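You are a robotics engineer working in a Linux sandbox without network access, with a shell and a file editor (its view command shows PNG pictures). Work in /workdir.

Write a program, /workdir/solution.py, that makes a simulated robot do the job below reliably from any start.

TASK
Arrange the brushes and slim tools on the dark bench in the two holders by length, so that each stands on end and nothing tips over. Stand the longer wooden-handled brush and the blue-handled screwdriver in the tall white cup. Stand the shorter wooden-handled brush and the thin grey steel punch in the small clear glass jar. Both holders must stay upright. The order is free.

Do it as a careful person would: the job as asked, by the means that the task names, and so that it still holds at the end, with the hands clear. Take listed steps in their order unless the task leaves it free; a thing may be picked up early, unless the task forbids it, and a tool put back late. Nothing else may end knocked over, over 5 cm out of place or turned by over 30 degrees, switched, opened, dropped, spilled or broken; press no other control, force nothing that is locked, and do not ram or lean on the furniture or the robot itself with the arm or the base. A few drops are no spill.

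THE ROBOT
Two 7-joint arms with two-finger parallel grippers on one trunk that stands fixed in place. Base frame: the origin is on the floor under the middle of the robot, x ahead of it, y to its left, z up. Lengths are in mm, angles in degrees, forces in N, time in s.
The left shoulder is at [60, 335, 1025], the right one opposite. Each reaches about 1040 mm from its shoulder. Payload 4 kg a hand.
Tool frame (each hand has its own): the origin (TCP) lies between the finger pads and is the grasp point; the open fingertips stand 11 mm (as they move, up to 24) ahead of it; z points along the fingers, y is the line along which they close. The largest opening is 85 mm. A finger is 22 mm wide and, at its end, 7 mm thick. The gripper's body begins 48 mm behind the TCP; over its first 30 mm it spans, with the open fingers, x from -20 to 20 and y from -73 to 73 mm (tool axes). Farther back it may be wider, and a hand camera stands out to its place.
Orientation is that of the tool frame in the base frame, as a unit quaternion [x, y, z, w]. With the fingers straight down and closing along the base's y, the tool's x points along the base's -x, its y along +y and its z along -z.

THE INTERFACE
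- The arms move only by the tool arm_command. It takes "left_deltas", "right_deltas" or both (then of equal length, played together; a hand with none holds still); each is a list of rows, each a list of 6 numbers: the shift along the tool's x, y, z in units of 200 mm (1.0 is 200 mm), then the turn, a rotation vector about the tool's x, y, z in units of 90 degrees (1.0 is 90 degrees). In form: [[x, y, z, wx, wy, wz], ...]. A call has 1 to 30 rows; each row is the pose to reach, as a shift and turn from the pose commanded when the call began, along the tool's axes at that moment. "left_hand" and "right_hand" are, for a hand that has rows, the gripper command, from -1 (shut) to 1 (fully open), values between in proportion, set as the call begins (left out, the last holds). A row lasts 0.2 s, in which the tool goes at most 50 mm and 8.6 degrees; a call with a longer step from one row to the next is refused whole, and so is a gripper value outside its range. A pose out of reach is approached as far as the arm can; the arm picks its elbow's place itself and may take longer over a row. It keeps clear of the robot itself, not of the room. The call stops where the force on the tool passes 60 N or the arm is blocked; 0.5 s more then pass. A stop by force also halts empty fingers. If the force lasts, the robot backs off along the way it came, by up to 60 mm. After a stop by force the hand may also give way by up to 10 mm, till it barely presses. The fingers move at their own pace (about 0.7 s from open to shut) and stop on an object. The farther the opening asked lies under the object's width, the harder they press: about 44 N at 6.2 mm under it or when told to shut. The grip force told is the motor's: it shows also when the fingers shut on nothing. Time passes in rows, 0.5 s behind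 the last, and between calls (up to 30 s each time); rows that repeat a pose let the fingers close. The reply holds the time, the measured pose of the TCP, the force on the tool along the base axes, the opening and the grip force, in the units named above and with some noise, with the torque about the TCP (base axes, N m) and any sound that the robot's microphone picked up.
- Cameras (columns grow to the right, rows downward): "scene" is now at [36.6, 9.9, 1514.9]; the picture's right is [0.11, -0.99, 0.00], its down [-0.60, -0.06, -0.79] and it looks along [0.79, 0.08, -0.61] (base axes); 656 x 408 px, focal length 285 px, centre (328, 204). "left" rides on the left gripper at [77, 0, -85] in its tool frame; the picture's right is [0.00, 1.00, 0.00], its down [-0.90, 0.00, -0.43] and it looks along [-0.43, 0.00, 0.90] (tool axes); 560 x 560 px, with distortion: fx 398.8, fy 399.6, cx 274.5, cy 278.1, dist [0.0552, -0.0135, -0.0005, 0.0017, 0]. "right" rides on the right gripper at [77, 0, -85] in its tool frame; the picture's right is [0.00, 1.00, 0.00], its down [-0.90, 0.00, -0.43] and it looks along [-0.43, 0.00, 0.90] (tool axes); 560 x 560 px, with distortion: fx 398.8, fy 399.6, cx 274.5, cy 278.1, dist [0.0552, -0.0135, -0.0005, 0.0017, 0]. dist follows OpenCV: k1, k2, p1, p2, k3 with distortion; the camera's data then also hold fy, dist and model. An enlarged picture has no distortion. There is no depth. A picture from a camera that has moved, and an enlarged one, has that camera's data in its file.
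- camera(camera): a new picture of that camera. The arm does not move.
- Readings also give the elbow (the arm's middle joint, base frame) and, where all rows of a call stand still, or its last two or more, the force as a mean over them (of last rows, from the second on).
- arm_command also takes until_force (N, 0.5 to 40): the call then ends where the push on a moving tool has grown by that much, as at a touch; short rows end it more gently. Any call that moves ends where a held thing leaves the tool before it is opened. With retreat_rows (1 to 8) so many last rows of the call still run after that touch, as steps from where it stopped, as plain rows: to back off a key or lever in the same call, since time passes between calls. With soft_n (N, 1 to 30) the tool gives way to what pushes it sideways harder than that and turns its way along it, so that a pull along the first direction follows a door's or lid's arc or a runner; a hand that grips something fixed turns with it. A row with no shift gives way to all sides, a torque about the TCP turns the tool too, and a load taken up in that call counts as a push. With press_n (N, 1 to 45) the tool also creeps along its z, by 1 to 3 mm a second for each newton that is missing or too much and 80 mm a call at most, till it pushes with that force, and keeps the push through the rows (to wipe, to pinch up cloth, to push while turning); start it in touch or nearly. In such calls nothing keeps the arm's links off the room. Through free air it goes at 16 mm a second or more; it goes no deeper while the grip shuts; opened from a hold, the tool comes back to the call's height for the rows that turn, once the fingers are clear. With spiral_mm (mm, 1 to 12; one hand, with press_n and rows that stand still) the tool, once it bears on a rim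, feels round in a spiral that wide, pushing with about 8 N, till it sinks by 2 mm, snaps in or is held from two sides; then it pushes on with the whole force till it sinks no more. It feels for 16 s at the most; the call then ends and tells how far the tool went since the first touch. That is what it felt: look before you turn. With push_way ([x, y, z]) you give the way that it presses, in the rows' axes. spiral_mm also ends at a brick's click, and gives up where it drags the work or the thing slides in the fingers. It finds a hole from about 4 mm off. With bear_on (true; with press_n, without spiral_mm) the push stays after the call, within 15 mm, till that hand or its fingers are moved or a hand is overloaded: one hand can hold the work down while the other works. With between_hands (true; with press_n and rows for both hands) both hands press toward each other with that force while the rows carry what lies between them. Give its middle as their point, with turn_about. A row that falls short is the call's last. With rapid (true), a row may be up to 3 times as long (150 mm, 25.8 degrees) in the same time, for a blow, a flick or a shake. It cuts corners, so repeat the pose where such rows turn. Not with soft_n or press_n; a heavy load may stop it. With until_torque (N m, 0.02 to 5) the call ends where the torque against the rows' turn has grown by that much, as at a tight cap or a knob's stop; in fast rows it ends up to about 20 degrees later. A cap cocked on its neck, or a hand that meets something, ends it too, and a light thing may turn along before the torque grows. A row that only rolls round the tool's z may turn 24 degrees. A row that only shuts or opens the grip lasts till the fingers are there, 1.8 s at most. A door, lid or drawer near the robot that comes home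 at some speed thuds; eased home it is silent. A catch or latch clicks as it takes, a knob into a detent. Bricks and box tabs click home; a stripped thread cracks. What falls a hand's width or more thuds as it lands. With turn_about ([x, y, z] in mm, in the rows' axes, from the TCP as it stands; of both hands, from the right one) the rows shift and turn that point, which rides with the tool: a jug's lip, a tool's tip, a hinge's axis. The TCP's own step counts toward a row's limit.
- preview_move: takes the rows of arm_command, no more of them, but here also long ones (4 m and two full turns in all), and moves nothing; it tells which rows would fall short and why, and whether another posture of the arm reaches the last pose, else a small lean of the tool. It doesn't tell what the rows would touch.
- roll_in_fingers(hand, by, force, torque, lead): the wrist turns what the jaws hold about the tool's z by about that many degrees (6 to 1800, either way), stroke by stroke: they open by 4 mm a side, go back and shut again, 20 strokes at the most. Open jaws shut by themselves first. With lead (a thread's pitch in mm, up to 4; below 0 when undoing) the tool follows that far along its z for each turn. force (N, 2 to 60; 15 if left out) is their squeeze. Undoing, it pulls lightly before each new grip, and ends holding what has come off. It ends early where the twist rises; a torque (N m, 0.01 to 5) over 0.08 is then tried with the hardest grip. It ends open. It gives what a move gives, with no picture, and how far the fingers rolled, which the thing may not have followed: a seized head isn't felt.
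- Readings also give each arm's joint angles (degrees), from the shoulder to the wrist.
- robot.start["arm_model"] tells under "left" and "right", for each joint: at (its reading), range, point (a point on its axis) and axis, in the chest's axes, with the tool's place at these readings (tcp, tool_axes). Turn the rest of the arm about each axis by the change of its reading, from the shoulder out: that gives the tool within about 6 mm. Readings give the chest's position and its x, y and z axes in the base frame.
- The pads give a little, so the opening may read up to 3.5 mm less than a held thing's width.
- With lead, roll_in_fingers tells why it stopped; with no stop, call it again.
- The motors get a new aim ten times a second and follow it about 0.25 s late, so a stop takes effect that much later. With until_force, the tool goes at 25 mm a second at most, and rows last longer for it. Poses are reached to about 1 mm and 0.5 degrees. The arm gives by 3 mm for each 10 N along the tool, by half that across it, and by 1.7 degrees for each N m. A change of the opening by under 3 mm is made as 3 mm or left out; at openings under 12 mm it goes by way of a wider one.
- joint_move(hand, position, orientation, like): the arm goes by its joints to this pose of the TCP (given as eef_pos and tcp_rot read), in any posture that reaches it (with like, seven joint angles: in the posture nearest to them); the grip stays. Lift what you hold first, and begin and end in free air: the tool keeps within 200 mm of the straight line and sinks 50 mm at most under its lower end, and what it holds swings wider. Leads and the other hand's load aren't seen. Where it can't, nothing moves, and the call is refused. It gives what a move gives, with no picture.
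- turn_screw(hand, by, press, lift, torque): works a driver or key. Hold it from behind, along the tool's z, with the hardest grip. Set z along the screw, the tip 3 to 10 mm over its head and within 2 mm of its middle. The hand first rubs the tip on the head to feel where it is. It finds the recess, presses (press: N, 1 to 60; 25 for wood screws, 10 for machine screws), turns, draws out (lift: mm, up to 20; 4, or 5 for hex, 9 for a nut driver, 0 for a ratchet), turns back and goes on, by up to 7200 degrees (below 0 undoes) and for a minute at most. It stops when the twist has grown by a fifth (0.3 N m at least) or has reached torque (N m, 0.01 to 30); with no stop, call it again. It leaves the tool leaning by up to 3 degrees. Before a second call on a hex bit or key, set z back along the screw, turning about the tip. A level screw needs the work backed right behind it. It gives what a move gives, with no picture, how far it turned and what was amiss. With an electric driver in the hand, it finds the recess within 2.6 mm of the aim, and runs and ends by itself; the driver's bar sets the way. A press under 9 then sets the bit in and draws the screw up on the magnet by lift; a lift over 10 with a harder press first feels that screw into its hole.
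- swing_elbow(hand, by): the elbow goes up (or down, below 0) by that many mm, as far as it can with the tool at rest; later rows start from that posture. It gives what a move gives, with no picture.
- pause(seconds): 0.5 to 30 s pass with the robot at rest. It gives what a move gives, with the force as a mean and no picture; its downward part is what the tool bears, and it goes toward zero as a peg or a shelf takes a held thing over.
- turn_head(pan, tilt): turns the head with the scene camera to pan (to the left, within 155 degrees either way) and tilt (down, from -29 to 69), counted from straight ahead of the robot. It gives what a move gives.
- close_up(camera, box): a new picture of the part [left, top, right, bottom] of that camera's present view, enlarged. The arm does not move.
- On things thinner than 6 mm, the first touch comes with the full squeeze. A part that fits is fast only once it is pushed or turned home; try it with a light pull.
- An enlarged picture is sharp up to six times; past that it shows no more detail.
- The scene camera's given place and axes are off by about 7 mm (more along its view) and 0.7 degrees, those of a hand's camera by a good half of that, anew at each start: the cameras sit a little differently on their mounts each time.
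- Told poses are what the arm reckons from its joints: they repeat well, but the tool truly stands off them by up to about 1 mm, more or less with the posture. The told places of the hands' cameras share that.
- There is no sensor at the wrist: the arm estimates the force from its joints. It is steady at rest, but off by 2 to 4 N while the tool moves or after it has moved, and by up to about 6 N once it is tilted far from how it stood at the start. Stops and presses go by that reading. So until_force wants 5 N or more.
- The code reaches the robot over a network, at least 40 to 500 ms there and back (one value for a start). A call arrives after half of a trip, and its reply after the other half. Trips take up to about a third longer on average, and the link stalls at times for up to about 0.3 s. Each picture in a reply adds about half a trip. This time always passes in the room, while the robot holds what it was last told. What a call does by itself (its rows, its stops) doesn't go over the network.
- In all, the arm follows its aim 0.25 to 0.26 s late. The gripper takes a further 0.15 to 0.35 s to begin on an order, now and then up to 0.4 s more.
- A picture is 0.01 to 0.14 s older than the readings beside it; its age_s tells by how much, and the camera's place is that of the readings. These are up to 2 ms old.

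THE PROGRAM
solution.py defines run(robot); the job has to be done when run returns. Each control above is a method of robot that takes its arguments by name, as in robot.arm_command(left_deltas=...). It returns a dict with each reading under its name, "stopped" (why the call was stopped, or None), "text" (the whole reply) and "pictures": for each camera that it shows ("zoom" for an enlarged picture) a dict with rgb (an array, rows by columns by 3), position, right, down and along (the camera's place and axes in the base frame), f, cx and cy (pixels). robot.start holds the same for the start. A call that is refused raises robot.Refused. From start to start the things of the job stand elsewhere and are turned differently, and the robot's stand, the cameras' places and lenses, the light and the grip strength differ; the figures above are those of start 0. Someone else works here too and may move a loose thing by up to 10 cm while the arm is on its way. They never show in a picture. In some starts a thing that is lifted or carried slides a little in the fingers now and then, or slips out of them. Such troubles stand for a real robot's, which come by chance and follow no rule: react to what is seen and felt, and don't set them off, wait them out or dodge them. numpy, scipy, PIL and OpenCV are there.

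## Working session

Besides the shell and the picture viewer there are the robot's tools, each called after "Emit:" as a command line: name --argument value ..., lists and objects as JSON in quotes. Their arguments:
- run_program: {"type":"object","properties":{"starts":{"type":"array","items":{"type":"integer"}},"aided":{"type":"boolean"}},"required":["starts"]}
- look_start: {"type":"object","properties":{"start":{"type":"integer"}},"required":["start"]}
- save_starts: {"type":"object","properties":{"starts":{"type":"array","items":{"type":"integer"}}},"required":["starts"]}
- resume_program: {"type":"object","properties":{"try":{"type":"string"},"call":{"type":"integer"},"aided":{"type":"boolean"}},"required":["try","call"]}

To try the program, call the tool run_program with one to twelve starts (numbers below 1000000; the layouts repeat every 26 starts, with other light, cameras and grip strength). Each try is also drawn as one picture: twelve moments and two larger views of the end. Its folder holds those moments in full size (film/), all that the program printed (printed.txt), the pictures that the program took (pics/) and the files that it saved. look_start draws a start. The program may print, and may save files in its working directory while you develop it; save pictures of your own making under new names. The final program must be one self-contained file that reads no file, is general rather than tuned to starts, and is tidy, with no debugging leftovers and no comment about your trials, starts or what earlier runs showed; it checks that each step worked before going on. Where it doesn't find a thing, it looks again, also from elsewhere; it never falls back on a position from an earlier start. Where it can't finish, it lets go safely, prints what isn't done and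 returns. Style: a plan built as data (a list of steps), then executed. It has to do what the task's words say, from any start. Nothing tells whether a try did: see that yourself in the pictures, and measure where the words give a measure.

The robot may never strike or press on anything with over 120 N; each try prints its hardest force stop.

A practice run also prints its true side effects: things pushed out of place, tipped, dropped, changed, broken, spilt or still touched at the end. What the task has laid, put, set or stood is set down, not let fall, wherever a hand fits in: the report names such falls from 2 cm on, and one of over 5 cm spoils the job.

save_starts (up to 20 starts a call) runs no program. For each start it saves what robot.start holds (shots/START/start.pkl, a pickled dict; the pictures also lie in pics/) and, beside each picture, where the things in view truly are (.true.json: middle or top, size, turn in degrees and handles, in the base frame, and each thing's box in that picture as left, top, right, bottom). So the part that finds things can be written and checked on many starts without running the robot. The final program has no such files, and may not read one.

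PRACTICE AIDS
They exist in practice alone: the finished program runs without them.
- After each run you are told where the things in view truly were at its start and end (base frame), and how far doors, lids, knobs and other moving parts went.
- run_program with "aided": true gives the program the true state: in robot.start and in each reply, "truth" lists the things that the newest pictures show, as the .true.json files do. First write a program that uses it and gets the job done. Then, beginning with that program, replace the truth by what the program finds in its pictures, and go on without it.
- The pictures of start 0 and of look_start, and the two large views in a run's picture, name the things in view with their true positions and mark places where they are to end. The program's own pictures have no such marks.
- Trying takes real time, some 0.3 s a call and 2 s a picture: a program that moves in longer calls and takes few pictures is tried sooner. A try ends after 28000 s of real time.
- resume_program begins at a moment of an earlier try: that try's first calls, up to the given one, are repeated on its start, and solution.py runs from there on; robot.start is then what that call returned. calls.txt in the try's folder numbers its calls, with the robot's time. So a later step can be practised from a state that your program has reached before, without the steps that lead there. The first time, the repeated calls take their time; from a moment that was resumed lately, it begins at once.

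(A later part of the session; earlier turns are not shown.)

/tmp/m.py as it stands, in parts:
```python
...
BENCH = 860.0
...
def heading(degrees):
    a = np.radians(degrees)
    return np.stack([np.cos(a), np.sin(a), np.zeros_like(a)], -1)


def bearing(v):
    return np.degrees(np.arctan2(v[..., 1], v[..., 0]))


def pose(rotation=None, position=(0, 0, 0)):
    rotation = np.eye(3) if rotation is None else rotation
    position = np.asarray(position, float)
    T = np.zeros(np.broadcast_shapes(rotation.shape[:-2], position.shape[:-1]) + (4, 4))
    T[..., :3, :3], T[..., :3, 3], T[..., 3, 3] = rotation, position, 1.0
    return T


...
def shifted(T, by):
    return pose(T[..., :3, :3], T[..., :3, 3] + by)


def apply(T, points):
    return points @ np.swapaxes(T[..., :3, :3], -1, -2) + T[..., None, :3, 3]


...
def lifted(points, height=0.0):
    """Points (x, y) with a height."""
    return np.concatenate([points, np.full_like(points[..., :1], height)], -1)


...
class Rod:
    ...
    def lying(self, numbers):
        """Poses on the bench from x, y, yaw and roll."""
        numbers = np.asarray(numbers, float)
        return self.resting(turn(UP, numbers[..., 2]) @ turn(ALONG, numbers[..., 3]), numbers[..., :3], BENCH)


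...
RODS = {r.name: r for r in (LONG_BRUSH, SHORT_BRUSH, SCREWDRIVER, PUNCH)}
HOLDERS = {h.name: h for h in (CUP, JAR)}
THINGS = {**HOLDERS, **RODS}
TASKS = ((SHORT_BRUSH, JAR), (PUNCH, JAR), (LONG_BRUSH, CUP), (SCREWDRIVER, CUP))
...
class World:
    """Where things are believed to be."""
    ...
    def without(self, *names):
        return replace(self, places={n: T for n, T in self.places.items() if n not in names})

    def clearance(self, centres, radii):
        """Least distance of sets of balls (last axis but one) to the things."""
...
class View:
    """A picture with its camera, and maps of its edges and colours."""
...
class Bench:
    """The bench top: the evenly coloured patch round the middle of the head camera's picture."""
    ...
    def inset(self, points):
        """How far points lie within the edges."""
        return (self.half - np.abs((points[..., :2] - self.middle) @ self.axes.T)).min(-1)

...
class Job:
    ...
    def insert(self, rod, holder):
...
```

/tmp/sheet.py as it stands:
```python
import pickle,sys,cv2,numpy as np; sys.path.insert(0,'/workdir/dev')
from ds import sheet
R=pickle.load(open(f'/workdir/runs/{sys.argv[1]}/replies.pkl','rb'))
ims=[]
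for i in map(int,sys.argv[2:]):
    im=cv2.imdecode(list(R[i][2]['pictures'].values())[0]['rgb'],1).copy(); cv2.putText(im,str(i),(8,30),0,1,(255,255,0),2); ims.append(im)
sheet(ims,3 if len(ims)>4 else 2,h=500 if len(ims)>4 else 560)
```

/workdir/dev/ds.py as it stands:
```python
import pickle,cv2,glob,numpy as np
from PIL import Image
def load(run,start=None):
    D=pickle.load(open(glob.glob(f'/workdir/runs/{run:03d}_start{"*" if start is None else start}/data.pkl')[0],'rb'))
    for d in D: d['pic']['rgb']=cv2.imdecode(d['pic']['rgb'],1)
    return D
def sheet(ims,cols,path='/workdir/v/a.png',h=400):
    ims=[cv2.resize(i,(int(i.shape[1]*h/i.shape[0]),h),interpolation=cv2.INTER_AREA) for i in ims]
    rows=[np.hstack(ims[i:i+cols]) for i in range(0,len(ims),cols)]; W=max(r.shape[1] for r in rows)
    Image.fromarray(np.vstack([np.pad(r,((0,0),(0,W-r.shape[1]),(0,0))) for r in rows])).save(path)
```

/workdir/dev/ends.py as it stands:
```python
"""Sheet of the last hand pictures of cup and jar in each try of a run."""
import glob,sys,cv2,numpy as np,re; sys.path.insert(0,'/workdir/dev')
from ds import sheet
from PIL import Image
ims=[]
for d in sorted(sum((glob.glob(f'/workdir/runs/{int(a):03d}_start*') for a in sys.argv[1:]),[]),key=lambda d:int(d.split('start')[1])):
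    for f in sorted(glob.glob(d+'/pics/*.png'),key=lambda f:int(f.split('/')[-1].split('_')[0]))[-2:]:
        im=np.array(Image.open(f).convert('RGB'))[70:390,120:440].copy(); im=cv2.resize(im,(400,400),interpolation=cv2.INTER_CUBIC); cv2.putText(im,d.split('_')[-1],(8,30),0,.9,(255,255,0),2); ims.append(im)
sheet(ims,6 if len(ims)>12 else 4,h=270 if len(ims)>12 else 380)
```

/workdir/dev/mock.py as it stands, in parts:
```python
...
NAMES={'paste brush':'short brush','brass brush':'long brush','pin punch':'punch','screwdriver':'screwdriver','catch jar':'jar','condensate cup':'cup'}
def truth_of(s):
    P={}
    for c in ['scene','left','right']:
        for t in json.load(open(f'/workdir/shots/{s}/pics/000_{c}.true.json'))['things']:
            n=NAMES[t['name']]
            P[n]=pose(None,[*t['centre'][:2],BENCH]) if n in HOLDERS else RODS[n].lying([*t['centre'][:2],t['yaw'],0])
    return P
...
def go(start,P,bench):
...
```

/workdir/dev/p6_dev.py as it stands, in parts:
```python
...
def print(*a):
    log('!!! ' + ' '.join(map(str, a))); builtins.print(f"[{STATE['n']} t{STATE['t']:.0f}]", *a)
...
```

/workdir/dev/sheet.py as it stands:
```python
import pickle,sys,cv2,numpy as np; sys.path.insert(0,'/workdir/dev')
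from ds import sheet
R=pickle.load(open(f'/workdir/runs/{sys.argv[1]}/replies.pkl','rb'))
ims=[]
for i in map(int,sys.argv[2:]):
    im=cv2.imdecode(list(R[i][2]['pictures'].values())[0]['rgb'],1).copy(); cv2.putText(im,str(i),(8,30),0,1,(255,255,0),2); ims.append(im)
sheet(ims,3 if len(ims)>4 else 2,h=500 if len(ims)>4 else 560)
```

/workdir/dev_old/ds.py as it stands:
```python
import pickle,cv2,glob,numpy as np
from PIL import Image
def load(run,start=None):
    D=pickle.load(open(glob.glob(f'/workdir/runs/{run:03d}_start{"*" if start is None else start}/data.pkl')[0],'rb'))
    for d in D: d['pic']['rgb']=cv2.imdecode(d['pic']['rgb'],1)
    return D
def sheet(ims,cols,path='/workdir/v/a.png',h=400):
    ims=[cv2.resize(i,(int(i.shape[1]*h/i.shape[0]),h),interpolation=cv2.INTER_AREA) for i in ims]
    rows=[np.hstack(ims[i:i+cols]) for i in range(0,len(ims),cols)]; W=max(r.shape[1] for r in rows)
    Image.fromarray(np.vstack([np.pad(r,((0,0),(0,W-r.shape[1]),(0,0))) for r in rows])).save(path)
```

```bash
cd /workdir; cat > dev/mock2.py <<'EOF'
"""Real layouts with one thing moved by 50-100 mm (even N) or one rod dropped between its place and its holder (odd N)."""
import sys; sys.path.insert(0,'/workdir/dev')
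from mock import *
import glob,re,os
FULL={0:dict(jar=(962,172,0)),8:dict(jar=(754,-92,0))}
def layout(s):
    P=truth_of(s)
    f=sorted(glob.glob(f'/workdir/runs/*_start{s}/replies.pkl'))
    if len(P)<6 and f:
        for c,k,r in pickle.load(open(f[-1],'rb')):
            if not isinstance(r,str):
                for t in r.get('truth',[]):
                    n=NAMES.get(t['name'])
                    if n and n not in P: P[n]=pose(None,[*t['centre'][:2],BENCH]) if n in HOLDERS else RODS[n].lying([*t['centre'][:2],t['yaw'],0])
    assert len(P)==6
    return P
def case(a,count=13):
    s=(a//2)%count; start=pickle.load(open(f'/workdir/shots/{s}/start.pkl','rb')); bench=Bench(View(start['pictures']['scene']))
    P=layout(s); rng=np.random.default_rng(a)
    while True:
        n=rng.choice(list(THINGS if a%2==0 else RODS)); T=P[n]
        if a%2==0: N=shifted(T,rng.uniform(50,100)*heading(rng.uniform(0,360)))
        else:
            h=next(h for r,h in TASKS if r.name==n); xy=T[:2,3]+rng.uniform(0,1)*(P[h.name][:2,3]-T[:2,3])+rng.normal(0,50,2)
            N=RODS[n].lying([*xy,rng.uniform(0,360),rng.choice(RODS[n].rolls)])
        pts=apply(N,THINGS[n].corners if n in HOLDERS else RODS[n].skin); w=World(P).without(n)
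        if bench.inset(pts).min()>5 and w.clearance(pts,0)>(15 if a%2==0 else 3) and not any(np.linalg.norm(N[:2,3]-w.places[h][:2,3])<(72 if n in HOLDERS else HOLDERS[h].radius) for h in HOLDERS if h in w.places): break
    P[n]=N; note=f'layout {s} {n} -> {N[:2,3].round()} yaw {bearing(N[:3,0]):.0f} gap {w.clearance(pts,0):.0f}'
    pts=bench.CORNER+bench.CELL*np.moveaxis(np.indices(bench.CELLS),0,-1); bench.bare=np.minimum(bench.inset(pts),World(P).clearance(lifted(pts,BENCH+10)[...,None,:],0))
    return start,P,bench,note
if __name__=='__main__':
    for a in map(int,sys.argv[1:]):
        start,P,bench,note=case(a); print('---',a,note); go(start,P,bench)
EOF
cp /tmp/m.py /tmp/m_run17.py; export OMP_NUM_THREADS=1; nohup python dev/mock2.py $(seq 0 259) > /tmp/mock2.txt 2>&1 &
sleep 45; cat /tmp/mock2.txt
```

```text
--- 0 layout 0 punch -> [630. 262.] yaw -142 gap 77
Done: all four stand in their holders.
    short:l+1/27/0 c1.0 s12 | punch:l+1/18/0 c5.1 s5 | long :r-1/35/0 c0.6 s25 | screw:l+1/35/0 c0.4 s9 sim 486s cpu 6s
--- 1 layout 0 punch -> [923. 203.] yaw 10 gap 7
fetch 'punch' 'jar': no grip on the punch serves to stand it in the jar
fetch 'punch' 'jar': no grip on the punch serves to stand it in the jar
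fetch 'punch' 'jar': no grip on the punch serves to stand it in the jar
fetch 'punch' 'jar': no grip on the punch serves to stand it in the jar
fetch 'punch' 'jar': no grip on the punch serves to stand it in the jar
fetch 'punch' 'jar': no grip on the punch serves to stand it in the jar
fetch 'punch' 'jar': no grip on the punch serves to stand it in the jar
fetch 'punch' 'jar': no grip on the punch serves to stand it in the jar
Not done: the punch was not seen to stand in the jar
    short:l+1/35/0 c1.1 s12 | long :r-1/35/0 c0.6 s25 | screw:l+1/35/0 c0.4 s9 sim 431s cpu 12s
--- 2 layout 1 punch -> [809. 388.] yaw 21 gap 232
Done: all four stand in their holders.
    short:l+1/35/0 c0.3 s12 | punch:l+1/35/0 c0.6 s6 | long :r+1/35/0 c0.3 s25 | screw:r+1/18/0 c1.3 s9 sim 549s cpu 9s
--- 3 layout 1 punch -> [801. 304.] yaw 34 gap 192
Done: all four stand in their holders.
    short:l+1/35/0 c0.3 s12 | punch:l+1/35/0 c0.5 s6 | long :r+1/35/0 c0.3 s25 | screw:r+1/18/0 c1.3 s9 sim 523s cpu 8s
--- 4 layout 2 screwdriver -> [723.  60.] yaw 94 gap 114
Done: all four stand in their holders.
    short:l+1/35/0 c0.3 s12 | punch:l+1/35/0 c0.7 s6 | long :r+1/18/0 c1.2 s25 | screw:r+1/35/-12 c1.5 s9 sim 514s cpu 9s
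```

Emit:
run_program --starts '[26,27,28,29,30,31,32,33,34,35,36,37]' --aided true

```text
start 26: the program ran to its end; ended at 736 s after 298 calls; force stops 0; side effects: drain cup tipped; drain cup was pushed out of place; picture: runs/017_start26/film.png
truly, at the start (base frame, mm): paste brush middle [651.0, 88.0, 872.0], turned -61.0 degrees; catch jar middle [962.0, 172.0, 905.0], turned 141.0 degrees; pin punch middle [569.0, 246.0, 865.0], turned -142.0 degrees; brass brush middle [697.0, -305.0, 875.0], turned -129.0 degrees; condensate cup middle [780.0, 150.0, 935.0], turned 145.0 degrees; screwdriver middle [552.0, 65.0, 872.0], turned -70.0 degrees
truly, at the end (base frame, mm): paste brush middle [967.0, 183.0, 929.0], turned -102.0 degrees; catch jar middle [962.0, 172.0, 905.0], turned 141.0 degrees; pin punch middle [954.0, 171.0, 928.0], turned -21.0 degrees; brass brush middle [766.0, -47.0, 871.0], turned 171.0 degrees; condensate cup middle [600.0, 107.0, 904.0], turned 175.0 degrees; screwdriver middle [546.0, 64.0, 872.0], turned -77.0 degrees
[122 t289] insert 'long brush' 'cup': the cup is not where it was
[213 t519] locate 'cup': the cup is not to be found
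[290 t713] locate 'cup': the cup is not to be found
[298 t736] Not done: the long brush was not seen to stand in the cup; the screwdriver was not seen to stand in the cup
cpu 190 calls 298 sim 735.6

start 27: the program ran to its end; ended at 483 s after 190 calls; force stops 0; side effects: none; picture: runs/017_start27/film.png
truly, at the start (base frame, mm): paste brush middle [506.0, 182.0, 872.0], turned 52.0 degrees; catch jar middle [768.0, -40.0, 905.0], turned 105.0 degrees; brass brush middle [535.0, -380.0, 875.0], turned 72.0 degrees; condensate cup middle [840.0, -198.0, 935.0], turned 173.0 degrees; screwdriver middle [548.0, -231.0, 872.0], turned 0.0 degrees
truly, at the end (base frame, mm): paste brush middle [770.0, -51.0, 929.0], turned 86.0 degrees; catch jar middle [768.0, -40.0, 905.0], turned 106.0 degrees; pin punch middle [768.0, -25.0, 934.0], turned -80.0 degrees; brass brush middle [868.0, -201.0, 959.0], turned 170.0 degrees; condensate cup middle [840.0, -198.0, 935.0], turned 173.0 degrees; screwdriver middle [828.0, -217.0, 954.0], turned 51.0 degrees
[190 t483] Done: all four stand in their holders.
cpu 70 calls 190 sim 482.9

start 28: the program ran to its end; ended at 550 s after 225 calls; force stops 0; side effects: none; picture: runs/017_start28/film.png
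truly, at the start (base frame, mm): paste brush middle [604.0, 350.0, 872.0], turned -81.0 degrees; catch jar middle [895.0, 270.0, 905.0], turned -112.0 degrees; pin punch middle [738.0, 479.0, 865.0], turned -8.0 degrees; brass brush middle [745.0, -203.0, 875.0], turned -14.0 degrees; condensate cup middle [562.0, -71.0, 935.0], turned 5.0 degrees; screwdriver middle [648.0, 71.0, 872.0], turned 94.0 degrees
truly, at the end (base frame, mm): paste brush middle [903.0, 266.0, 929.0], turned 156.0 degrees; catch jar middle [894.0, 270.0, 905.0], turned -115.0 degrees; pin punch middle [890.0, 264.0, 928.0], turned 81.0 degrees; brass brush middle [576.0, -48.0, 959.0], turned -118.0 degrees; condensate cup middle [562.0, -71.0, 935.0], turned 4.0 degrees; screwdriver middle [538.0, -65.0, 954.0], turned -23.0 degrees
[225 t550] Done: all four stand in their holders.
cpu 79 calls 225 sim 550.3

start 29: the program ran to its end; ended at 494 s after 211 calls; force stops 0; side effects: none; picture: runs/017_start29/film.png
truly, at the start (base frame, mm): paste brush middle [605.0, 371.0, 872.0], turned 73.0 degrees; catch jar middle [681.0, 372.0, 905.0], turned 38.0 degrees; pin punch middle [479.0, 384.0, 865.0], turned 151.0 degrees; brass brush middle [673.0, -178.0, 875.0], turned 13.0 degrees; condensate cup middle [885.0, -138.0, 935.0], turned -154.0 degrees; screwdriver middle [637.0, 241.0, 872.0], turned -23.0 degrees
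truly, at the end (base frame, mm): paste brush middle [676.0, 359.0, 929.0], turned 96.0 degrees; catch jar middle [681.0, 372.0, 905.0], turned 37.0 degrees; pin punch middle [688.0, 372.0, 928.0], turned 153.0 degrees; brass brush middle [914.0, -139.0, 960.0], turned 179.0 degrees; condensate cup middle [885.0, -138.0, 935.0], turned -154.0 degrees; screwdriver middle [865.0, -127.0, 954.0], turned -34.0 degrees
[39 t90] insert 'short brush' 'jar': the short brush slipped out of the fingers
[211 t494] Done: all four stand in their holders.
cpu 80 calls 211 sim 494.4

start 30: the program ran to its end; ended at 504 s after 220 calls; force stops 0; side effects: none; picture: runs/017_start30/film.png
truly, at the start (base frame, mm): paste brush middle [521.0, 305.0, 872.0], turned 33.0 degrees; catch jar middle [585.0, 195.0, 905.0], turned 60.0 degrees; pin punch middle [808.0, 379.0, 865.0], turned -99.0 degrees; brass brush middle [673.0, -114.0, 875.0], turned 108.0 degrees; condensate cup middle [767.0, 194.0, 935.0], turned -54.0 degrees; screwdriver middle [552.0, 20.0, 872.0], turned 3.0 degrees
truly, at the end (base frame, mm): paste brush middle [588.0, 185.0, 929.0], turned 109.0 degrees; catch jar middle [585.0, 195.0, 905.0], turned 61.0 degrees; pin punch middle [577.0, 209.0, 934.0], turned -70.0 degrees; brass brush middle [776.0, 177.0, 964.0], turned -64.0 degrees; condensate cup middle [767.0, 194.0, 935.0], turned -54.0 degrees; screwdriver middle [756.0, 214.0, 954.0], turned -67.0 degrees
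[36 t85] fetch 'short brush' 'jar': the short brush slipped out of the fingers
[220 t504] Done: all four stand in their holders.
cpu 92 calls 220 sim 504.4

start 31: the program ran to its end; ended at 495 s after 205 calls; force stops 0; side effects: none; picture: runs/017_start31/film.png
truly, at the start (base frame, mm): paste brush middle [477.0, 87.0, 872.0], turned -1.0 degrees; catch jar middle [503.0, 183.0, 905.0], turned 78.0 degrees; pin punch middle [506.0, 346.0, 865.0], turned -32.0 degrees; brass brush middle [680.0, -354.0, 875.0], turned -83.0 degrees; condensate cup middle [695.0, -9.0, 935.0], turned 136.0 degrees; screwdriver middle [449.0, -186.0, 872.0], turned 108.0 degrees
truly, at the end (base frame, mm): paste brush middle [497.0, 183.0, 930.0], turned 11.0 degrees; catch jar middle [504.0, 184.0, 905.0], turned 78.0 degrees; pin punch middle [506.0, 200.0, 934.0], turned -123.0 degrees; brass brush middle [710.0, 14.0, 959.0], turned -118.0 degrees; condensate cup middle [695.0, -9.0, 935.0], turned 137.0 degrees; screwdriver middle [672.0, -4.0, 954.0], turned -14.0 degrees
[34 t79] insert 'short brush' 'jar': the short brush slipped out of the fingers
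[205 t494] Done: all four stand in their holders.
cpu 81 calls 205 sim 494.5

start 32: the program ran to its end; ended at 532 s after 201 calls; force stops 0; side effects: none; picture: runs/017_start32/film.png
truly, at the start (base frame, mm): paste brush middle [585.0, 106.0, 872.0], turned -147.0 degrees; catch jar middle [836.0, -143.0, 905.0], turned -57.0 degrees; pin punch middle [514.0, 282.0, 865.0], turned -64.0 degrees; brass brush middle [747.0, -442.0, 875.0], turned 112.0 degrees; condensate cup middle [962.0, -292.0, 935.0], turned -127.0 degrees; screwdriver middle [497.0, -167.0, 872.0], turned 67.0 degrees
truly, at the end (base frame, mm): paste brush middle [843.0, -132.0, 929.0], turned 65.0 degrees; catch jar middle [836.0, -143.0, 905.0], turned -57.0 degrees; pin punch middle [838.0, -159.0, 934.0], turned 85.0 degrees; brass brush middle [971.0, -309.0, 964.0], turned -70.0 degrees; condensate cup middle [962.0, -292.0, 935.0], turned -126.0 degrees; screwdriver middle [963.0, -270.0, 954.0], turned -101.0 degrees
[35 t81] fetch 'short brush' 'jar': the short brush does not lie as the grip was planned
[201 t532] Done: all four stand in their holders.
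cpu 70 calls 201 sim 531.7

start 33: the program ran to its end; ended at 515 s after 191 calls; force stops 0; side effects: none; picture: runs/017_start33/film.png
truly, at the start (base frame, mm): paste brush middle [375.0, 391.0, 872.0], turned 49.0 degrees; catch jar middle [306.0, 590.0, 905.0], turned -173.0 degrees; pin punch middle [342.0, 891.0, 865.0], turned 12.0 degrees; brass brush middle [704.0, 436.0, 875.0], turned -91.0 degrees; condensate cup middle [618.0, 600.0, 935.0], turned 81.0 degrees; screwdriver middle [510.0, 513.0, 872.0], turned -26.0 degrees
truly, at the end (base frame, mm): paste brush middle [316.0, 591.0, 929.0], turned -170.0 degrees; catch jar middle [306.0, 590.0, 905.0], turned -172.0 degrees; pin punch middle [293.0, 580.0, 934.0], turned 39.0 degrees; brass brush middle [637.0, 598.0, 964.0], turned -15.0 degrees; condensate cup middle [618.0, 600.0, 935.0], turned 81.0 degrees; screwdriver middle [597.0, 607.0, 954.0], turned -14.0 degrees
[28 t74] fetch 'short brush' 'jar': the short brush does not lie as the grip was planned
[39 t99] fetch 'short brush' 'jar': the short brush slipped out of the fingers
[191 t515] Done: all four stand in their holders.
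cpu 86 calls 191 sim 514.7

start 34: the program ran to its end; ended at 675 s after 250 calls; force stops 0; side effects: none; picture: runs/017_start34/film.png
truly, at the start (base frame, mm): paste brush middle [677.0, 112.0, 872.0], turned -130.0 degrees; catch jar middle [754.0, -92.0, 905.0], turned -11.0 degrees; pin punch middle [765.0, 224.0, 865.0], turned -107.0 degrees; brass brush middle [867.0, -414.0, 875.0], turned -145.0 degrees; condensate cup middle [625.0, -54.0, 935.0], turned 179.0 degrees; screwdriver middle [634.0, -296.0, 872.0], turned 27.0 degrees
truly, at the end (base frame, mm): paste brush middle [748.0, -25.0, 867.0], turned -149.0 degrees; catch jar middle [754.0, -92.0, 905.0], turned -11.0 degrees; pin punch middle [761.0, -95.0, 928.0], turned -178.0 degrees; brass brush middle [640.0, -66.0, 962.0], turned 31.0 degrees; condensate cup middle [627.0, -55.0, 935.0], turned 176.0 degrees; screwdriver middle [610.0, -42.0, 954.0], turned -47.0 degrees
[38 t96] insert 'short brush' 'jar': the short brush slipped out of the fingers
[42 t105] fetch 'short brush' 'jar': no grip on the short brush serves to stand it in the jar
[49 t127] fetch 'short brush' 'jar': no grip on the short brush serves to stand it in the jar
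[64 t169] insert 'long brush' 'cup': the long brush slipped out of the fingers
[81 t207] fetch 'long brush' 'cup': the long brush slipped out of the fingers
[89 t224] fetch 'long brush' 'cup': the long brush is not where it was
[90 t231] fetch 'short brush' 'jar': no grip on the short brush serves to stand it in the jar
[93 t238] fetch 'short brush' 'jar': no grip on the short brush serves to stand it in the jar
[94 t238] fetch 'short brush' 'jar': no grip on the short brush serves to stand it in the jar
[102 t274] fetch 'long brush' 'cup': the long brush is not where it was
[178 t476] fetch 'short brush' 'jar': no grip on the short brush serves to stand it in the jar
[180 t487] fetch 'short brush' 'jar': no grip on the short brush serves to stand it in the jar
[250 t675] Not done: the short brush was not seen to stand in the jar
cpu 160 calls 250 sim 674.6

start 35: the program ran to its end; ended at 528 s after 198 calls; force stops 0; side effects: none; picture: runs/017_start35/film.png
truly, at the start (base frame, mm): paste brush middle [652.0, 11.0, 872.0], turned -136.0 degrees; catch jar middle [828.0, 81.0, 905.0], turned 170.0 degrees; pin punch middle [518.0, 105.0, 865.0], turned 101.0 degrees; brass brush middle [700.0, -378.0, 875.0], turned 65.0 degrees; condensate cup middle [934.0, -162.0, 935.0], turned 169.0 degrees; screwdriver middle [505.0, -224.0, 872.0], turned -87.0 degrees
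truly, at the end (base frame, mm): paste brush middle [835.0, 70.0, 929.0], turned -57.0 degrees; catch jar middle [828.0, 81.0, 905.0], turned 170.0 degrees; pin punch middle [823.0, 97.0, 934.0], turned -69.0 degrees; brass brush middle [957.0, -182.0, 960.0], turned 143.0 degrees; condensate cup middle [934.0, -162.0, 935.0], turned 169.0 degrees; screwdriver middle [912.0, -165.0, 954.0], turned -2.0 degrees
[198 t528] Done: all four stand in their holders.
cpu 67 calls 198 sim 527.6

start 36: the program ran to its end; ended at 524 s after 191 calls; force stops 0; side effects: none; picture: runs/017_start36/film.png
truly, at the start (base frame, mm): paste brush middle [493.0, 243.0, 872.0], turned 76.0 degrees; catch jar middle [969.0, 139.0, 905.0], turned 46.0 degrees; pin punch middle [592.0, 384.0, 865.0], turned 135.0 degrees; brass brush middle [559.0, -262.0, 875.0], turned 29.0 degrees; condensate cup middle [864.0, -129.0, 935.0], turned -70.0 degrees; screwdriver middle [678.0, 77.0, 872.0], turned -114.0 degrees
truly, at the end (base frame, mm): paste brush middle [972.0, 140.0, 929.0], turned 28.0 degrees; catch jar middle [969.0, 139.0, 905.0], turned 45.0 degrees; pin punch middle [962.0, 125.0, 934.0], turned 49.0 degrees; brass brush middle [891.0, -122.0, 960.0], turned -151.0 degrees; condensate cup middle [864.0, -131.0, 935.0], turned -69.0 degrees; screwdriver middle [860.0, -131.0, 948.0], turned 113.0 degrees
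[191 t524] Done: all four stand in their holders.
cpu 61 calls 191 sim 523.9

start 37: the program ran to its end; ended at 489 s after 204 calls; force stops 0; side effects: none; picture: runs/017_start37/film.png
truly, at the start (base frame, mm): paste brush middle [540.0, 120.0, 872.0], turned 16.0 degrees; catch jar middle [809.0, 115.0, 905.0], turned -153.0 degrees; pin punch middle [806.0, 404.0, 865.0], turned -102.0 degrees; brass brush middle [635.0, -436.0, 875.0], turned -155.0 degrees; condensate cup middle [806.0, -190.0, 935.0], turned 2.0 degrees; screwdriver middle [656.0, -92.0, 872.0], turned -86.0 degrees
truly, at the end (base frame, mm): paste brush middle [810.0, 105.0, 929.0], turned 97.0 degrees; catch jar middle [809.0, 115.0, 905.0], turned -152.0 degrees; pin punch middle [799.0, 128.0, 934.0], turned -28.0 degrees; brass brush middle [822.0, -203.0, 964.0], turned -44.0 degrees; condensate cup middle [806.0, -191.0, 935.0], turned 3.0 degrees; screwdriver middle [791.0, -174.0, 954.0], turned -44.0 degrees
[204 t489] Done: all four stand in their holders.
cpu 77 calls 204 sim 489.3
```

```bash
cd /workdir; awk '/== locate punch/{f=1} f' runs/017_start26/trace.txt | head -105 | cut -c1-170
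```

```text
== locate punch
== fetch punch jar
== take Style(hand='left', foot=1, tilt=35, skew=12, middle=False) cost 4.9
57 t132.4 joint l [835.2, 199.9, 1145.2] q[9, 46, 0, 29, 0, 70, 1] dq1 w85.3 F[-0.5, 1.1, 0.5] 
58 t136.6 joint l [709.0, 257.9, 1034.1] q[-3, 48, -8, 38, -8, 89, 66] dq2 w85.3 F[-0.6, 0.4, -0.5] 
59 t140.7 joint l [565.3, 284.8, 1017.5] q[-14, 49, -14, 48, -16, 108, 130] dq2 w85.3 F[1.5, 0.5, -0.2] 
60 --- camera {'camera': 'left'}
      screwdriver q0.71 [551.1, 64.1, 872.1] yaw-71 el0 up1.0 ERR[-0.9, -0.9, 0.1] dyaw-0.7 tilt0 1.2s
      punch q0.66 [568.0, 245.1, 865.2] yaw-142 el0 up1.0 ERR[-1.0, -0.9, 0.2] dyaw-0.4 tilt0 0.7s
61 t145.3 arm_c l [565.4, 284.8, 1017.5] q[-14, 49, -14, 48, -15, 108, 130] rows3 w35.9 F[1.5, 0.5, -0.2] 
62 t147.0 arm_c l [603.5, 282.9, 927.2] q[-12, 59, -14, 44, -13, 102, 133] rows5 w35.9 F[0.8, -0.7, 0.5] 
63 --- camera {'camera': 'left'}
      screwdriver q0.30 [557.2, 67.8, 872.1] yaw-65 el0 up1.0 ERR[5.2, 2.8, 0.1] dyaw4.7 tilt0 1.2s
      punch q0.62 [568.8, 245.8, 865.2] yaw-142 el0 up1.0 ERR[-0.2, -0.2, 0.2] dyaw-0.3 tilt0 0.8s
64 t152.1 arm_c l [611.9, 283.4, 893.3] q[-12, 62, -14, 44, -13, 100, 134] rows9 w35.9 F[0.6, 0.8, -0.5] 
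65 t156.2 arm_c l [611.7, 283.1, 885.2] q[-12, 62, -14, 44, -13, 99, 134] rows22 w35.9 F[1.0, 0.1, 1.2] ["stopped in row 17 (left hand): the force on the tool changed by 
66 t157.9 arm_c l [612.1, 283.3, 886.2] q[-12, 62, -14, 44, -13, 99, 134] rows3 w11.9 F[1.1, 1.1, 2.9] 
67 t159.8 arm_c l [604.1, 283.5, 927.2] q[-12, 59, -14, 44, -13, 102, 132] rows6 w11.9 F[0.7, -0.3, -0.9] 
68 t161.7 arm_c l [560.0, 288.8, 1016.9] q[-15, 48, -16, 49, -14, 107, 130] rows6 w11.9 F[-0.6, 0.0, -0.3] 
69 --- camera {'camera': 'left'}
      held punch q0.64 [523.3, 244.1, 996.1] yaw-129 el1 up1.0 ERR[-0.7, 0.1, 0.1] dyaw-0.4 tilt1 foot moved [2.3, -1.7, -2.3] 0.3s
== insert punch jar
      insertion (np.float64(3.34), np.float64(5.8)) 0.1s
70 t164.6 joint l [534.9, 287.5, 1186.7] q[-16, 28, -19, 48, -13, 108, 130] dq2 w11.9 F[0.2, -0.4, -2.4] 
71 t167.8 joint l [738.3, 269.0, 1096.9] q[-6, 36, -7, 53, -14, 69, 86] dq1 w11.9 F[0.7, -0.1, -0.7] 
72 t171.0 joint l [892.5, 262.2, 1052.1] q[2, 45, 0, 58, -13, 30, 40] dq1 w11.9 F[-2.2, 0.6, -1.9] 
73 --- camera {'camera': 'left'}
      held punch q0.76 [948.4, 238.2, 1043.4] yaw-29 el13 up0.9 ERR[-0.6, 0.2, -0.6] dyaw-0.3 tilt20 foot moved [-0.2, 0.3, 0.5] 0.3s
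      cup q0.17 [937.9, 161.2, 860.0] ERR[249.9, 46.2] 0.3s
      jar q0.48 [961.8, 171.9, 860.0] ERR[-0.2, -0.1] 0.5s
      insertion (np.float64(3.02), np.float64(5.8)) 0.1s
74 t176.2 joint l [895.3, 244.3, 1057.3] q[-1, 46, -4, 54, -22, 34, -13] dq2 w11.9 F[-0.7, 1.4, -1.0] 
75 t180.0 joint l [896.8, 221.4, 1071.2] q[-4, 48, -7, 51, -29, 38, -68] dq2 w11.9 F[-0.2, 0.8, 0.1] 
76 t183.8 joint l [898.2, 201.0, 1093.1] q[-7, 50, -13, 48, -33, 40, -124] dq1 w11.9 F[2.0, 0.6, 0.5] 
77 --- camera {'camera': 'left'}
      held punch q0.74 [917.2, 188.0, 1035.2] yaw33 el-89 up-0.0 ERR[1.2, 0.0, -0.8] dyaw52.4 tilt91 foot moved [-0.2, 0.2, 1.0] 0.3s
      may_be_there True
78 t186.1 arm_c l [934.8, 174.4, 1092.5] q[-2, 56, -9, 33, -31, 46, -131] rows4 w11.9 F[0.3, 0.8, 1.5] 
79 t189.4 arm_c l [935.4, 174.5, 1045.9] q[-3, 58, -11, 40, -33, 39, -126] rows13 w11.9 F[0.2, 1.2, 0.4] 
80 --- camera {'camera': 'left'}
      may_be_there True
81 t193.0 arm_c l [934.8, 175.2, 1000.1] q[-4, 59, -14, 45, -35, 33, -120] rows13 w11.9 F[0.2, 0.0, 1.2] 
82 t194.5 arm_c l [929.9, 168.6, 996.8] q[-4, 57, -15, 50, -34, 27, -116] rows4 w11.9 F[0.3, 0.5, -1.2] 
83 t197.6 arm_c l [930.4, 168.7, 990.4] q[-4, 58, -16, 51, -35, 26, -115] rows28 w11.9 F[-0.4, 0.7, 3.0] ["stopped in row 12 (left hand): the force on the tool changed by
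84 t199.3 arm_c l [930.4, 168.7, 990.4] q[-4, 58, -16, 51, -35, 26, -115] rows3 w21.9 F[-0.6, 0.8, 2.3] 
85 t202.2 arm_c l [880.1, 199.9, 1039.8] q[-10, 48, -19, 63, -36, 25, -111] rows11 w21.9 F[0.2, 1.4, 0.9] 
== confirm jar
== locate jar
== search jar
86 t206.2 joint l [882.1, 211.4, 1049.0] q[-10, 49, -18, 58, -32, 32, -58] dq1 w21.9 F[0.4, 0.2, 1.0] 
87 t209.8 joint l [878.9, 220.8, 1062.1] q[-9, 48, -15, 53, -30, 39, -3] dq1 w21.9 F[0.7, 1.7, 0.8] 
88 t213.4 joint l [874.0, 233.8, 1071.2] q[-9, 49, -14, 49, -26, 46, 50] dq2 w21.9 F[0.5, 1.2, 0.8] 
89 t214.6 joint l [874.1, 233.5, 1031.5] q[-9, 50, -14, 54, -30, 40, 56] dq1 w21.9 F[-0.5, 0.4, 1.6] 
90 t216.7 arm_c l [874.1, 233.5, 1031.3] q[-9, 50, -14, 54, -30, 41, 56] rows3 w85.3 F[-0.5, 0.3, 1.5] 
91 --- camera {'camera': 'left'}
      jar q0.41 [961.8, 171.8, 860.0] ERR[-0.2, -0.2] 0.5s
      standing short brush q0.47 [966.4, 182.4, 929.2] yaw-98 el-82 up-0.0 ERR[-0.6, -0.6, 0.2] dyaw3.6 tilt91 1.2s
      standing punch q0.52 [953.4, 171.1, 928.7] yaw-21 el-66 up0.0 ERR[-0.6, 0.1, 0.7] dyaw0.3 tilt108 0.5s
== locate long brush
== search long brush
92 t222.9 joint l [707.6, 568.0, 1078.6] q[-35, 36, -9, 60, -20, 60, 37] dq1 w85.3 F[-0.2, -0.1, 0.3] 
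93 t224.9 joint l [398.8, 740.1, 1127.4] q[-60, 21, -3, 68, -11, 79, 19] dq1 w85.3 F[0.3, 0.8, 0.3] 
94 t227.7 joint l [91.4, 689.2, 1177.7] q[-82, 6, 4, 76, 0, 98, 1] dq4 w85.3 F[0.3, -0.1, -0.8] 
95 t230.0 joint r [307.8, -707.0, 1114.6] q[-55, 14, 2, 78, 0, 82, 1] dq2 w85.3 F[-0.9, 0.2, 1.0] 
96 t232.3 joint r [523.0, -575.3, 1048.4] q[-26, 20, 2, 82, 0, 64, 1] dq1 w85.3 F[1.8, 0.4, 0.3] 
97 t234.5 joint r [643.6, -319.9, 983.9] q[1, 27, 0, 86, 0, 47, 0] dq1 w85.3 F[-0.8, -2.3, -0.8] 
98 --- camera {'camera': 'right'}
      long brush q0.79 [696.7, -305.9, 875.0] yaw-129 el0 up1.0 ERR[-0.3, -0.9, 0.0] dyaw-0.4 tilt0 1.1s
== fetch long brush cup
== take Style(hand='right', foot=-1, tilt=35, skew=0, middle=False) cost 0.6
99 t240.3 joint r [802.4, -459.1, 1120.3] q[-7, 28, -1, 84, 45, 11, -28] dq3 w85.3 F[-3.3, 1.6, -3.5] 
100 t243.8 joint r [818.6, -379.0, 1157.0] q[-14, 29, 0, 84, 94, -25, -61] dq0 w85.3 F[-0.5, 0.2, -1.5] 
101 t247.2 joint r [641.7, -372.2, 1018.7] q[-20, 30, 1, 82, 141, -62, -92] dq1 w85.3 F[-0.2, -2.0, -0.3] 
102 --- camera {'camera': 'right'}
      long brush q0.83 [698.1, -306.0, 875.0] yaw-129 el0 up1.0 ERR[1.1, -1.0, 0.0] dyaw-0.5 tilt0 1.1s
103 t250.6 arm_c r [641.8, -372.1, 1018.8] q[-20, 30, 1, 82, 141, -62, -92] rows3 w40.5 F[-0.3, -2.1, -0.3] 
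104 t252.3 arm_c r [643.3, -372.3, 928.5] q[-22, 36, -2, 89, 137, -51, -82] rows5 w40.5 F[0.2, -1.5, 0.9] 
105 --- camera {'camera': 'right'}
      long brush q0.85 [697.8, -305.7, 875.0] yaw-130 el0 up1.0 ERR[0.8, -0.7, 0.0] dyaw-0.5 tilt0 1.2s
106 t256.4 arm_c r [643.2, -371.9, 894.8] q[-22, 39, -2, 91, 135, -47, -78] rows8 w40.5 F[0.5, -0.4, 1.2] 
107 t257.9 arm_c r [643.4, -371.9, 888.7] q[-22, 40, -3, 92, 134, -46, -77] rows4 w40.5 F[-0.5, -0.5, 0.1] 
108 t259.6 arm_c r [643.5, -371.9, 889.0] q[-22, 40, -2, 92, 134, -46, -77] rows3 w21.9 F[-0.4, -0.4, 0.2] 
109 t261.6 arm_c r [642.7, -371.8, 928.4] q[-21, 36, 0, 90, 136, -51, -81] rows6 w21.9 F[-1.8, -1.6, -0.5] 
110 t263.3 arm_c r [642.7, -372.4, 1019.1] q[-20, 30, 2, 82, 141, -62, -91] rows5 w21.9 F[-1.0, -2.0, -0.1] 
111 --- camera {'camera': 'right'}
      held long brush q0.84 [697.5, -306.3, 1006.9] yaw-130 el-1 up1.0 ERR[0.5, -0.3, 1.9] dyaw-0.7 tilt0 foot moved [2.8, 0.8, -3.1] 0.3s
== insert long brush cup
      insertion (np.float64(1.16), np.float64(24.8)) 0.0s
112 t266.8 joint r [771.9, -204.3, 1054.1] q[-5, 43, 3, 60, 130, -63, -88] dq2 w21.9 F[0.3, -2.3, -2.7] 
113 t269.4 joint r [811.9, 21.3, 1087.5] q[9, 55, -1, 40, 122, -60, -85] dq1 w21.9 F[-2.5, -2.8, -2.1] 
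114 --- camera {'camera': 'right'}
      held long brush q0.79 [825.8, 103.7, 1111.5] yaw-97 el-24 up0.9 ERR[-0.2, -0.3, 2.5] dyaw-0.1 tilt28 foot moved [0.1, 0.1, 0.3] 0.3s
      cup q0.45 [688.3, 116.8, 860.0] ERR[0.3, 1.8] 0.6s
      jar q0.31 [965.0, 171.5, 860.0] ERR[3.0, -0.5] 0.5s
115 t273.2 joint r [734.6, 104.2, 1096.1] q[23, 43, 10, 64, 107, -48, -93] dq1 w21.9 F[1.3, -0.8, -2.7] 
116 t275.1 joint r [655.2, 106.3, 1087.3] q[36, 31, 16, 88, 94, -32, -102] dq2 w21.9 F[1.1, -1.4, -3.1] 
117 --- camera {'camera': 'right'}
      held long brush q0.74 [717.7, 162.9, 1110.5] yaw-140 el-24 up0.9 ERR[-0.3, -1.1, 1.5] dyaw-0.5 tilt28 foot moved [-0.7, 0.1, 0.8] 0.3s
      cup q0.43 [687.7, 113.8, 860.0] ERR[-0.3, -1.2] 0.6s
      jar q0.30 [960.9, 167.0, 860.0] ERR[-1.1, -5.0] 0.5s
118 t282.9 joint r [699.3, 98.2, 1140.1] q[37, 36, 26, 63, 122, -50, -36] dq1 w21.9 F[0.0, -2.0, -2.3] 
119 joint_move REFUSED it found no way there; nothing moved
120 t285.8 joint r [719.7, 63.0, 1153.5] q[37, 39, 32, 50, 134, -60, -2] dq1 w21.9 F[-1.1, -1.9, 0.0] 
121 t288.6 joint r [742.4, 21.3, 1171.6] q[39, 42, 38, 37, 147, -69, 32] dq2 w21.9 F[-2.5, -0.8, -2.2] 
122 --- camera {'camera': 'right'}
```

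View /workdir/runs/017_start26/film.png

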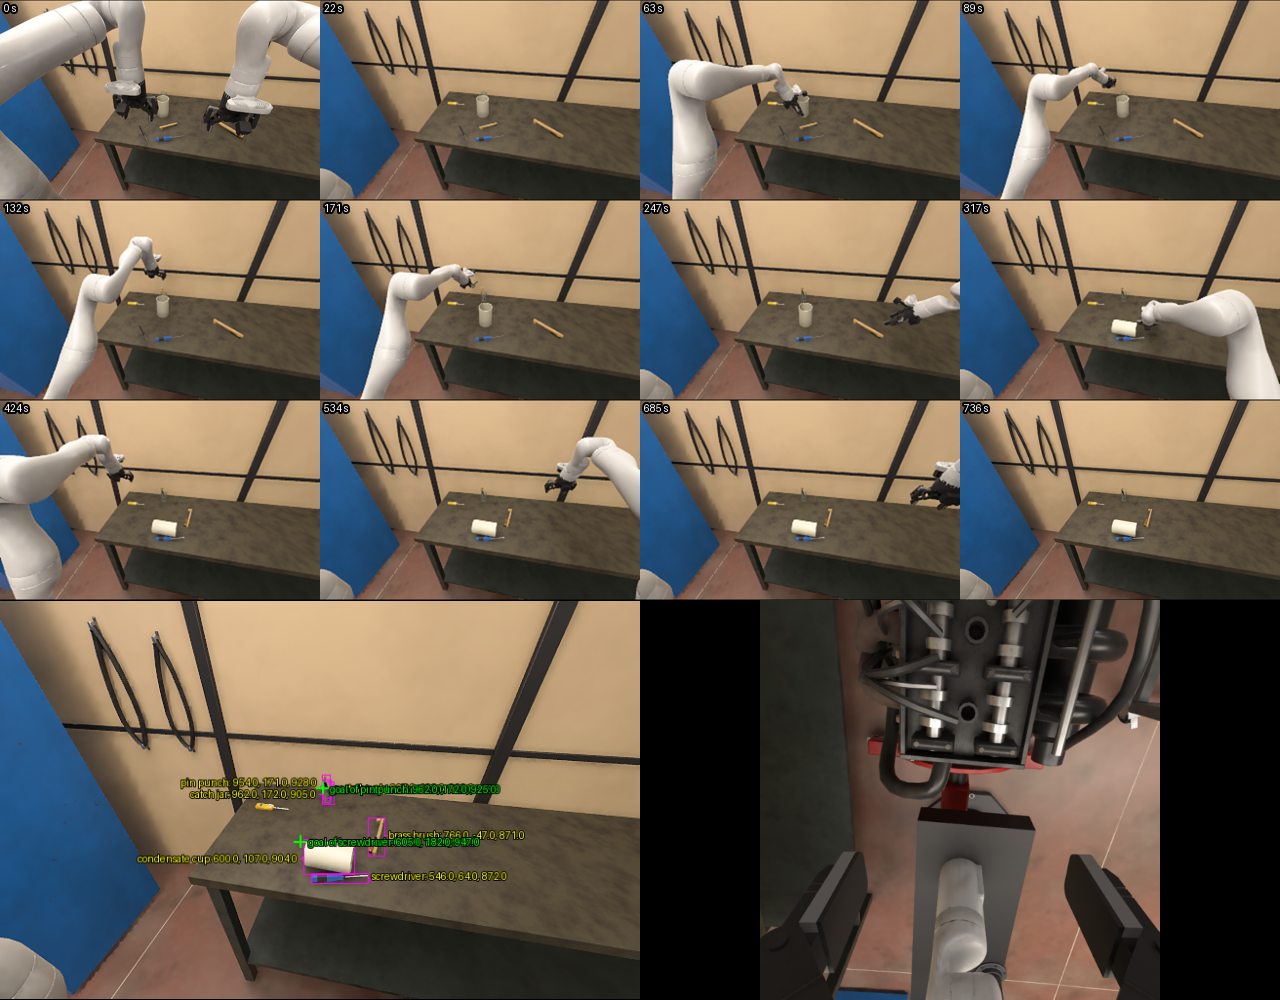

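```bash
cd /workdir; python dev/sheet.py 017_start26 60 73 91 114 117 122; grep -A8 "^122 " runs/017_start26/trace.txt | cut -c1-200
```

```text
122 --- camera {'camera': 'right'}
      held long brush q0.77 [741.4, -1.8, 1087.7] yaw71 el67 up0.3 ERR[-1.6, 1.2, -0.3] dyaw-1.4 tilt71 foot moved [0.4, 1.9, -0.5] 0.4s
      cup q0.50 [759.6, 31.8, 860.0] ERR[-2.4, 2.8] 0.6s
!!! insert 'long brush' 'cup': the cup is not where it was
== withdraw 
== lay long brush
123 t292.7 joint r [696.7, -6.9, 1267.5] q[37, 37, 39, 27, 147, -83, 29] dq3 w21.9 F[0.2, -1.3, -1.2] 
124 t295.7 joint r [727.1, 140.2, 1320.1] q[35, 37, 27, 40, 120, -53, 8] dq1 w21.9 F[0.7, -3.1, -1.7] 
125 t299.2 joint r [794.9, 132.9, 1347.6] q[34, 37, 17, 53, 90, -22, -12] dq1 w21.9 F[0.0, 2.6, -2.6] 
```

View /workdir/v/a.png

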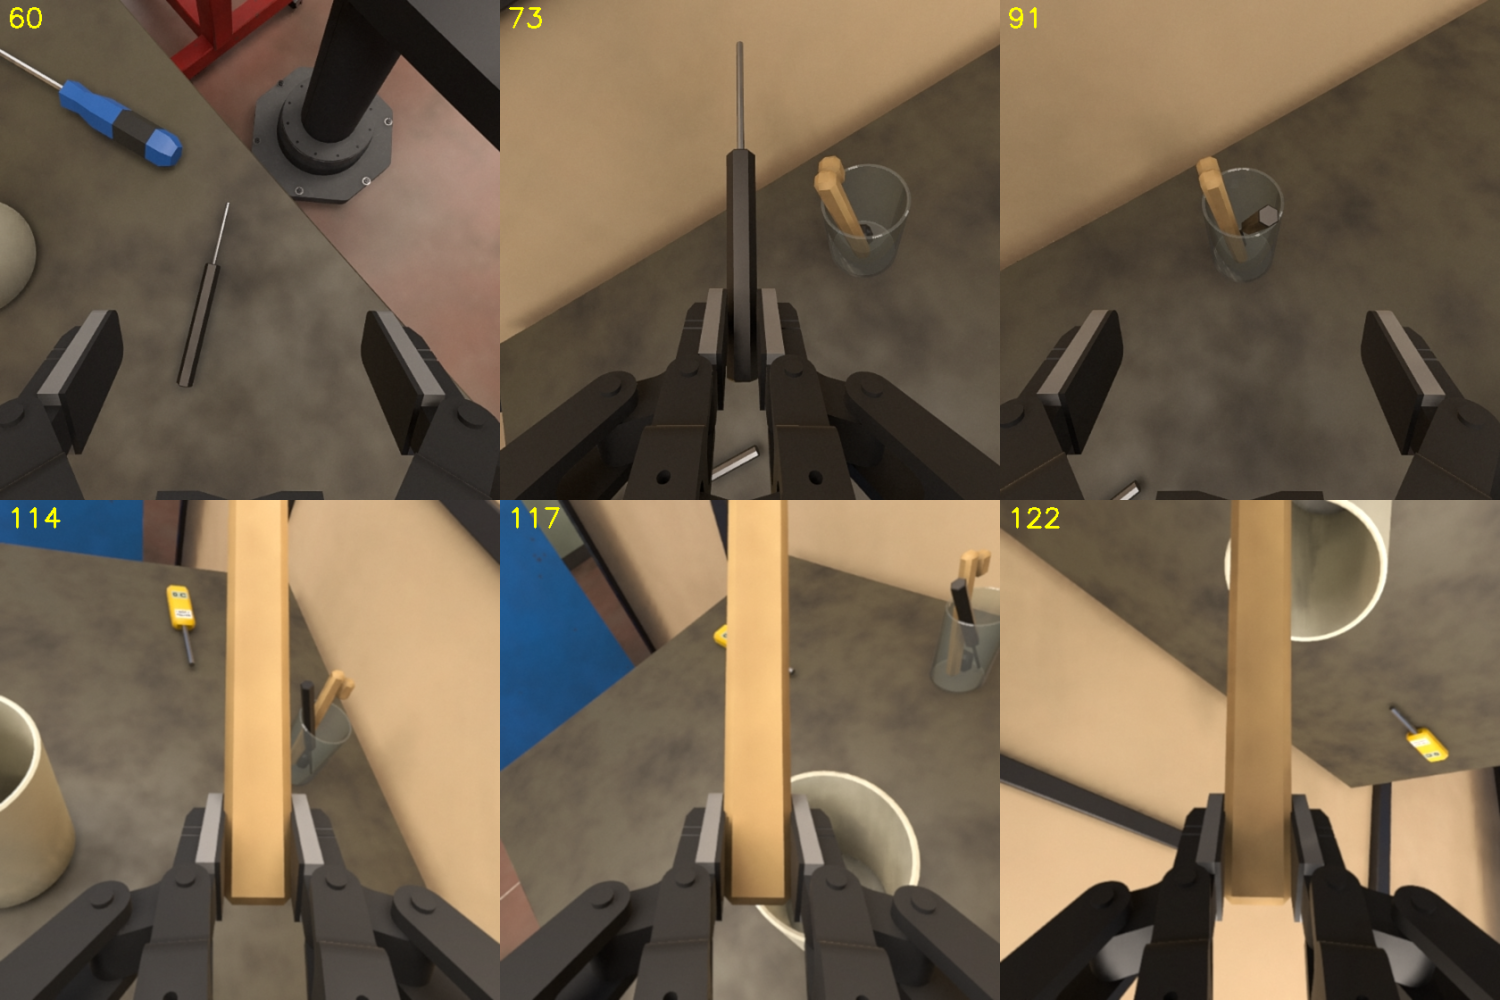

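```bash
cd /workdir; grep -c "^---" /tmp/mock2.txt; awk '/^---/{h=$0} /Not done/{print h; print "     " $0}' /tmp/mock2.txt | cut -c1-150
```

```text
206
--- 1 layout 0 punch -> [923. 203.] yaw 10 gap 7
     Not done: the punch was not seen to stand in the jar
--- 19 layout 9 screwdriver -> [ 862. -106.] yaw -86 gap 19
     Not done: the screwdriver was not seen to stand in the cup
--- 105 layout 0 short brush -> [932. 142.] yaw 117 gap 8
     Not done: the short brush was not seen to stand in the jar
--- 107 layout 1 long brush -> [ 678. -204.] yaw 177 gap 15
     Not done: the long brush was not seen to stand in the cup
--- 179 layout 11 punch -> [771. 135.] yaw -96 gap 7
     Not done: the punch was not seen to stand in the jar
```

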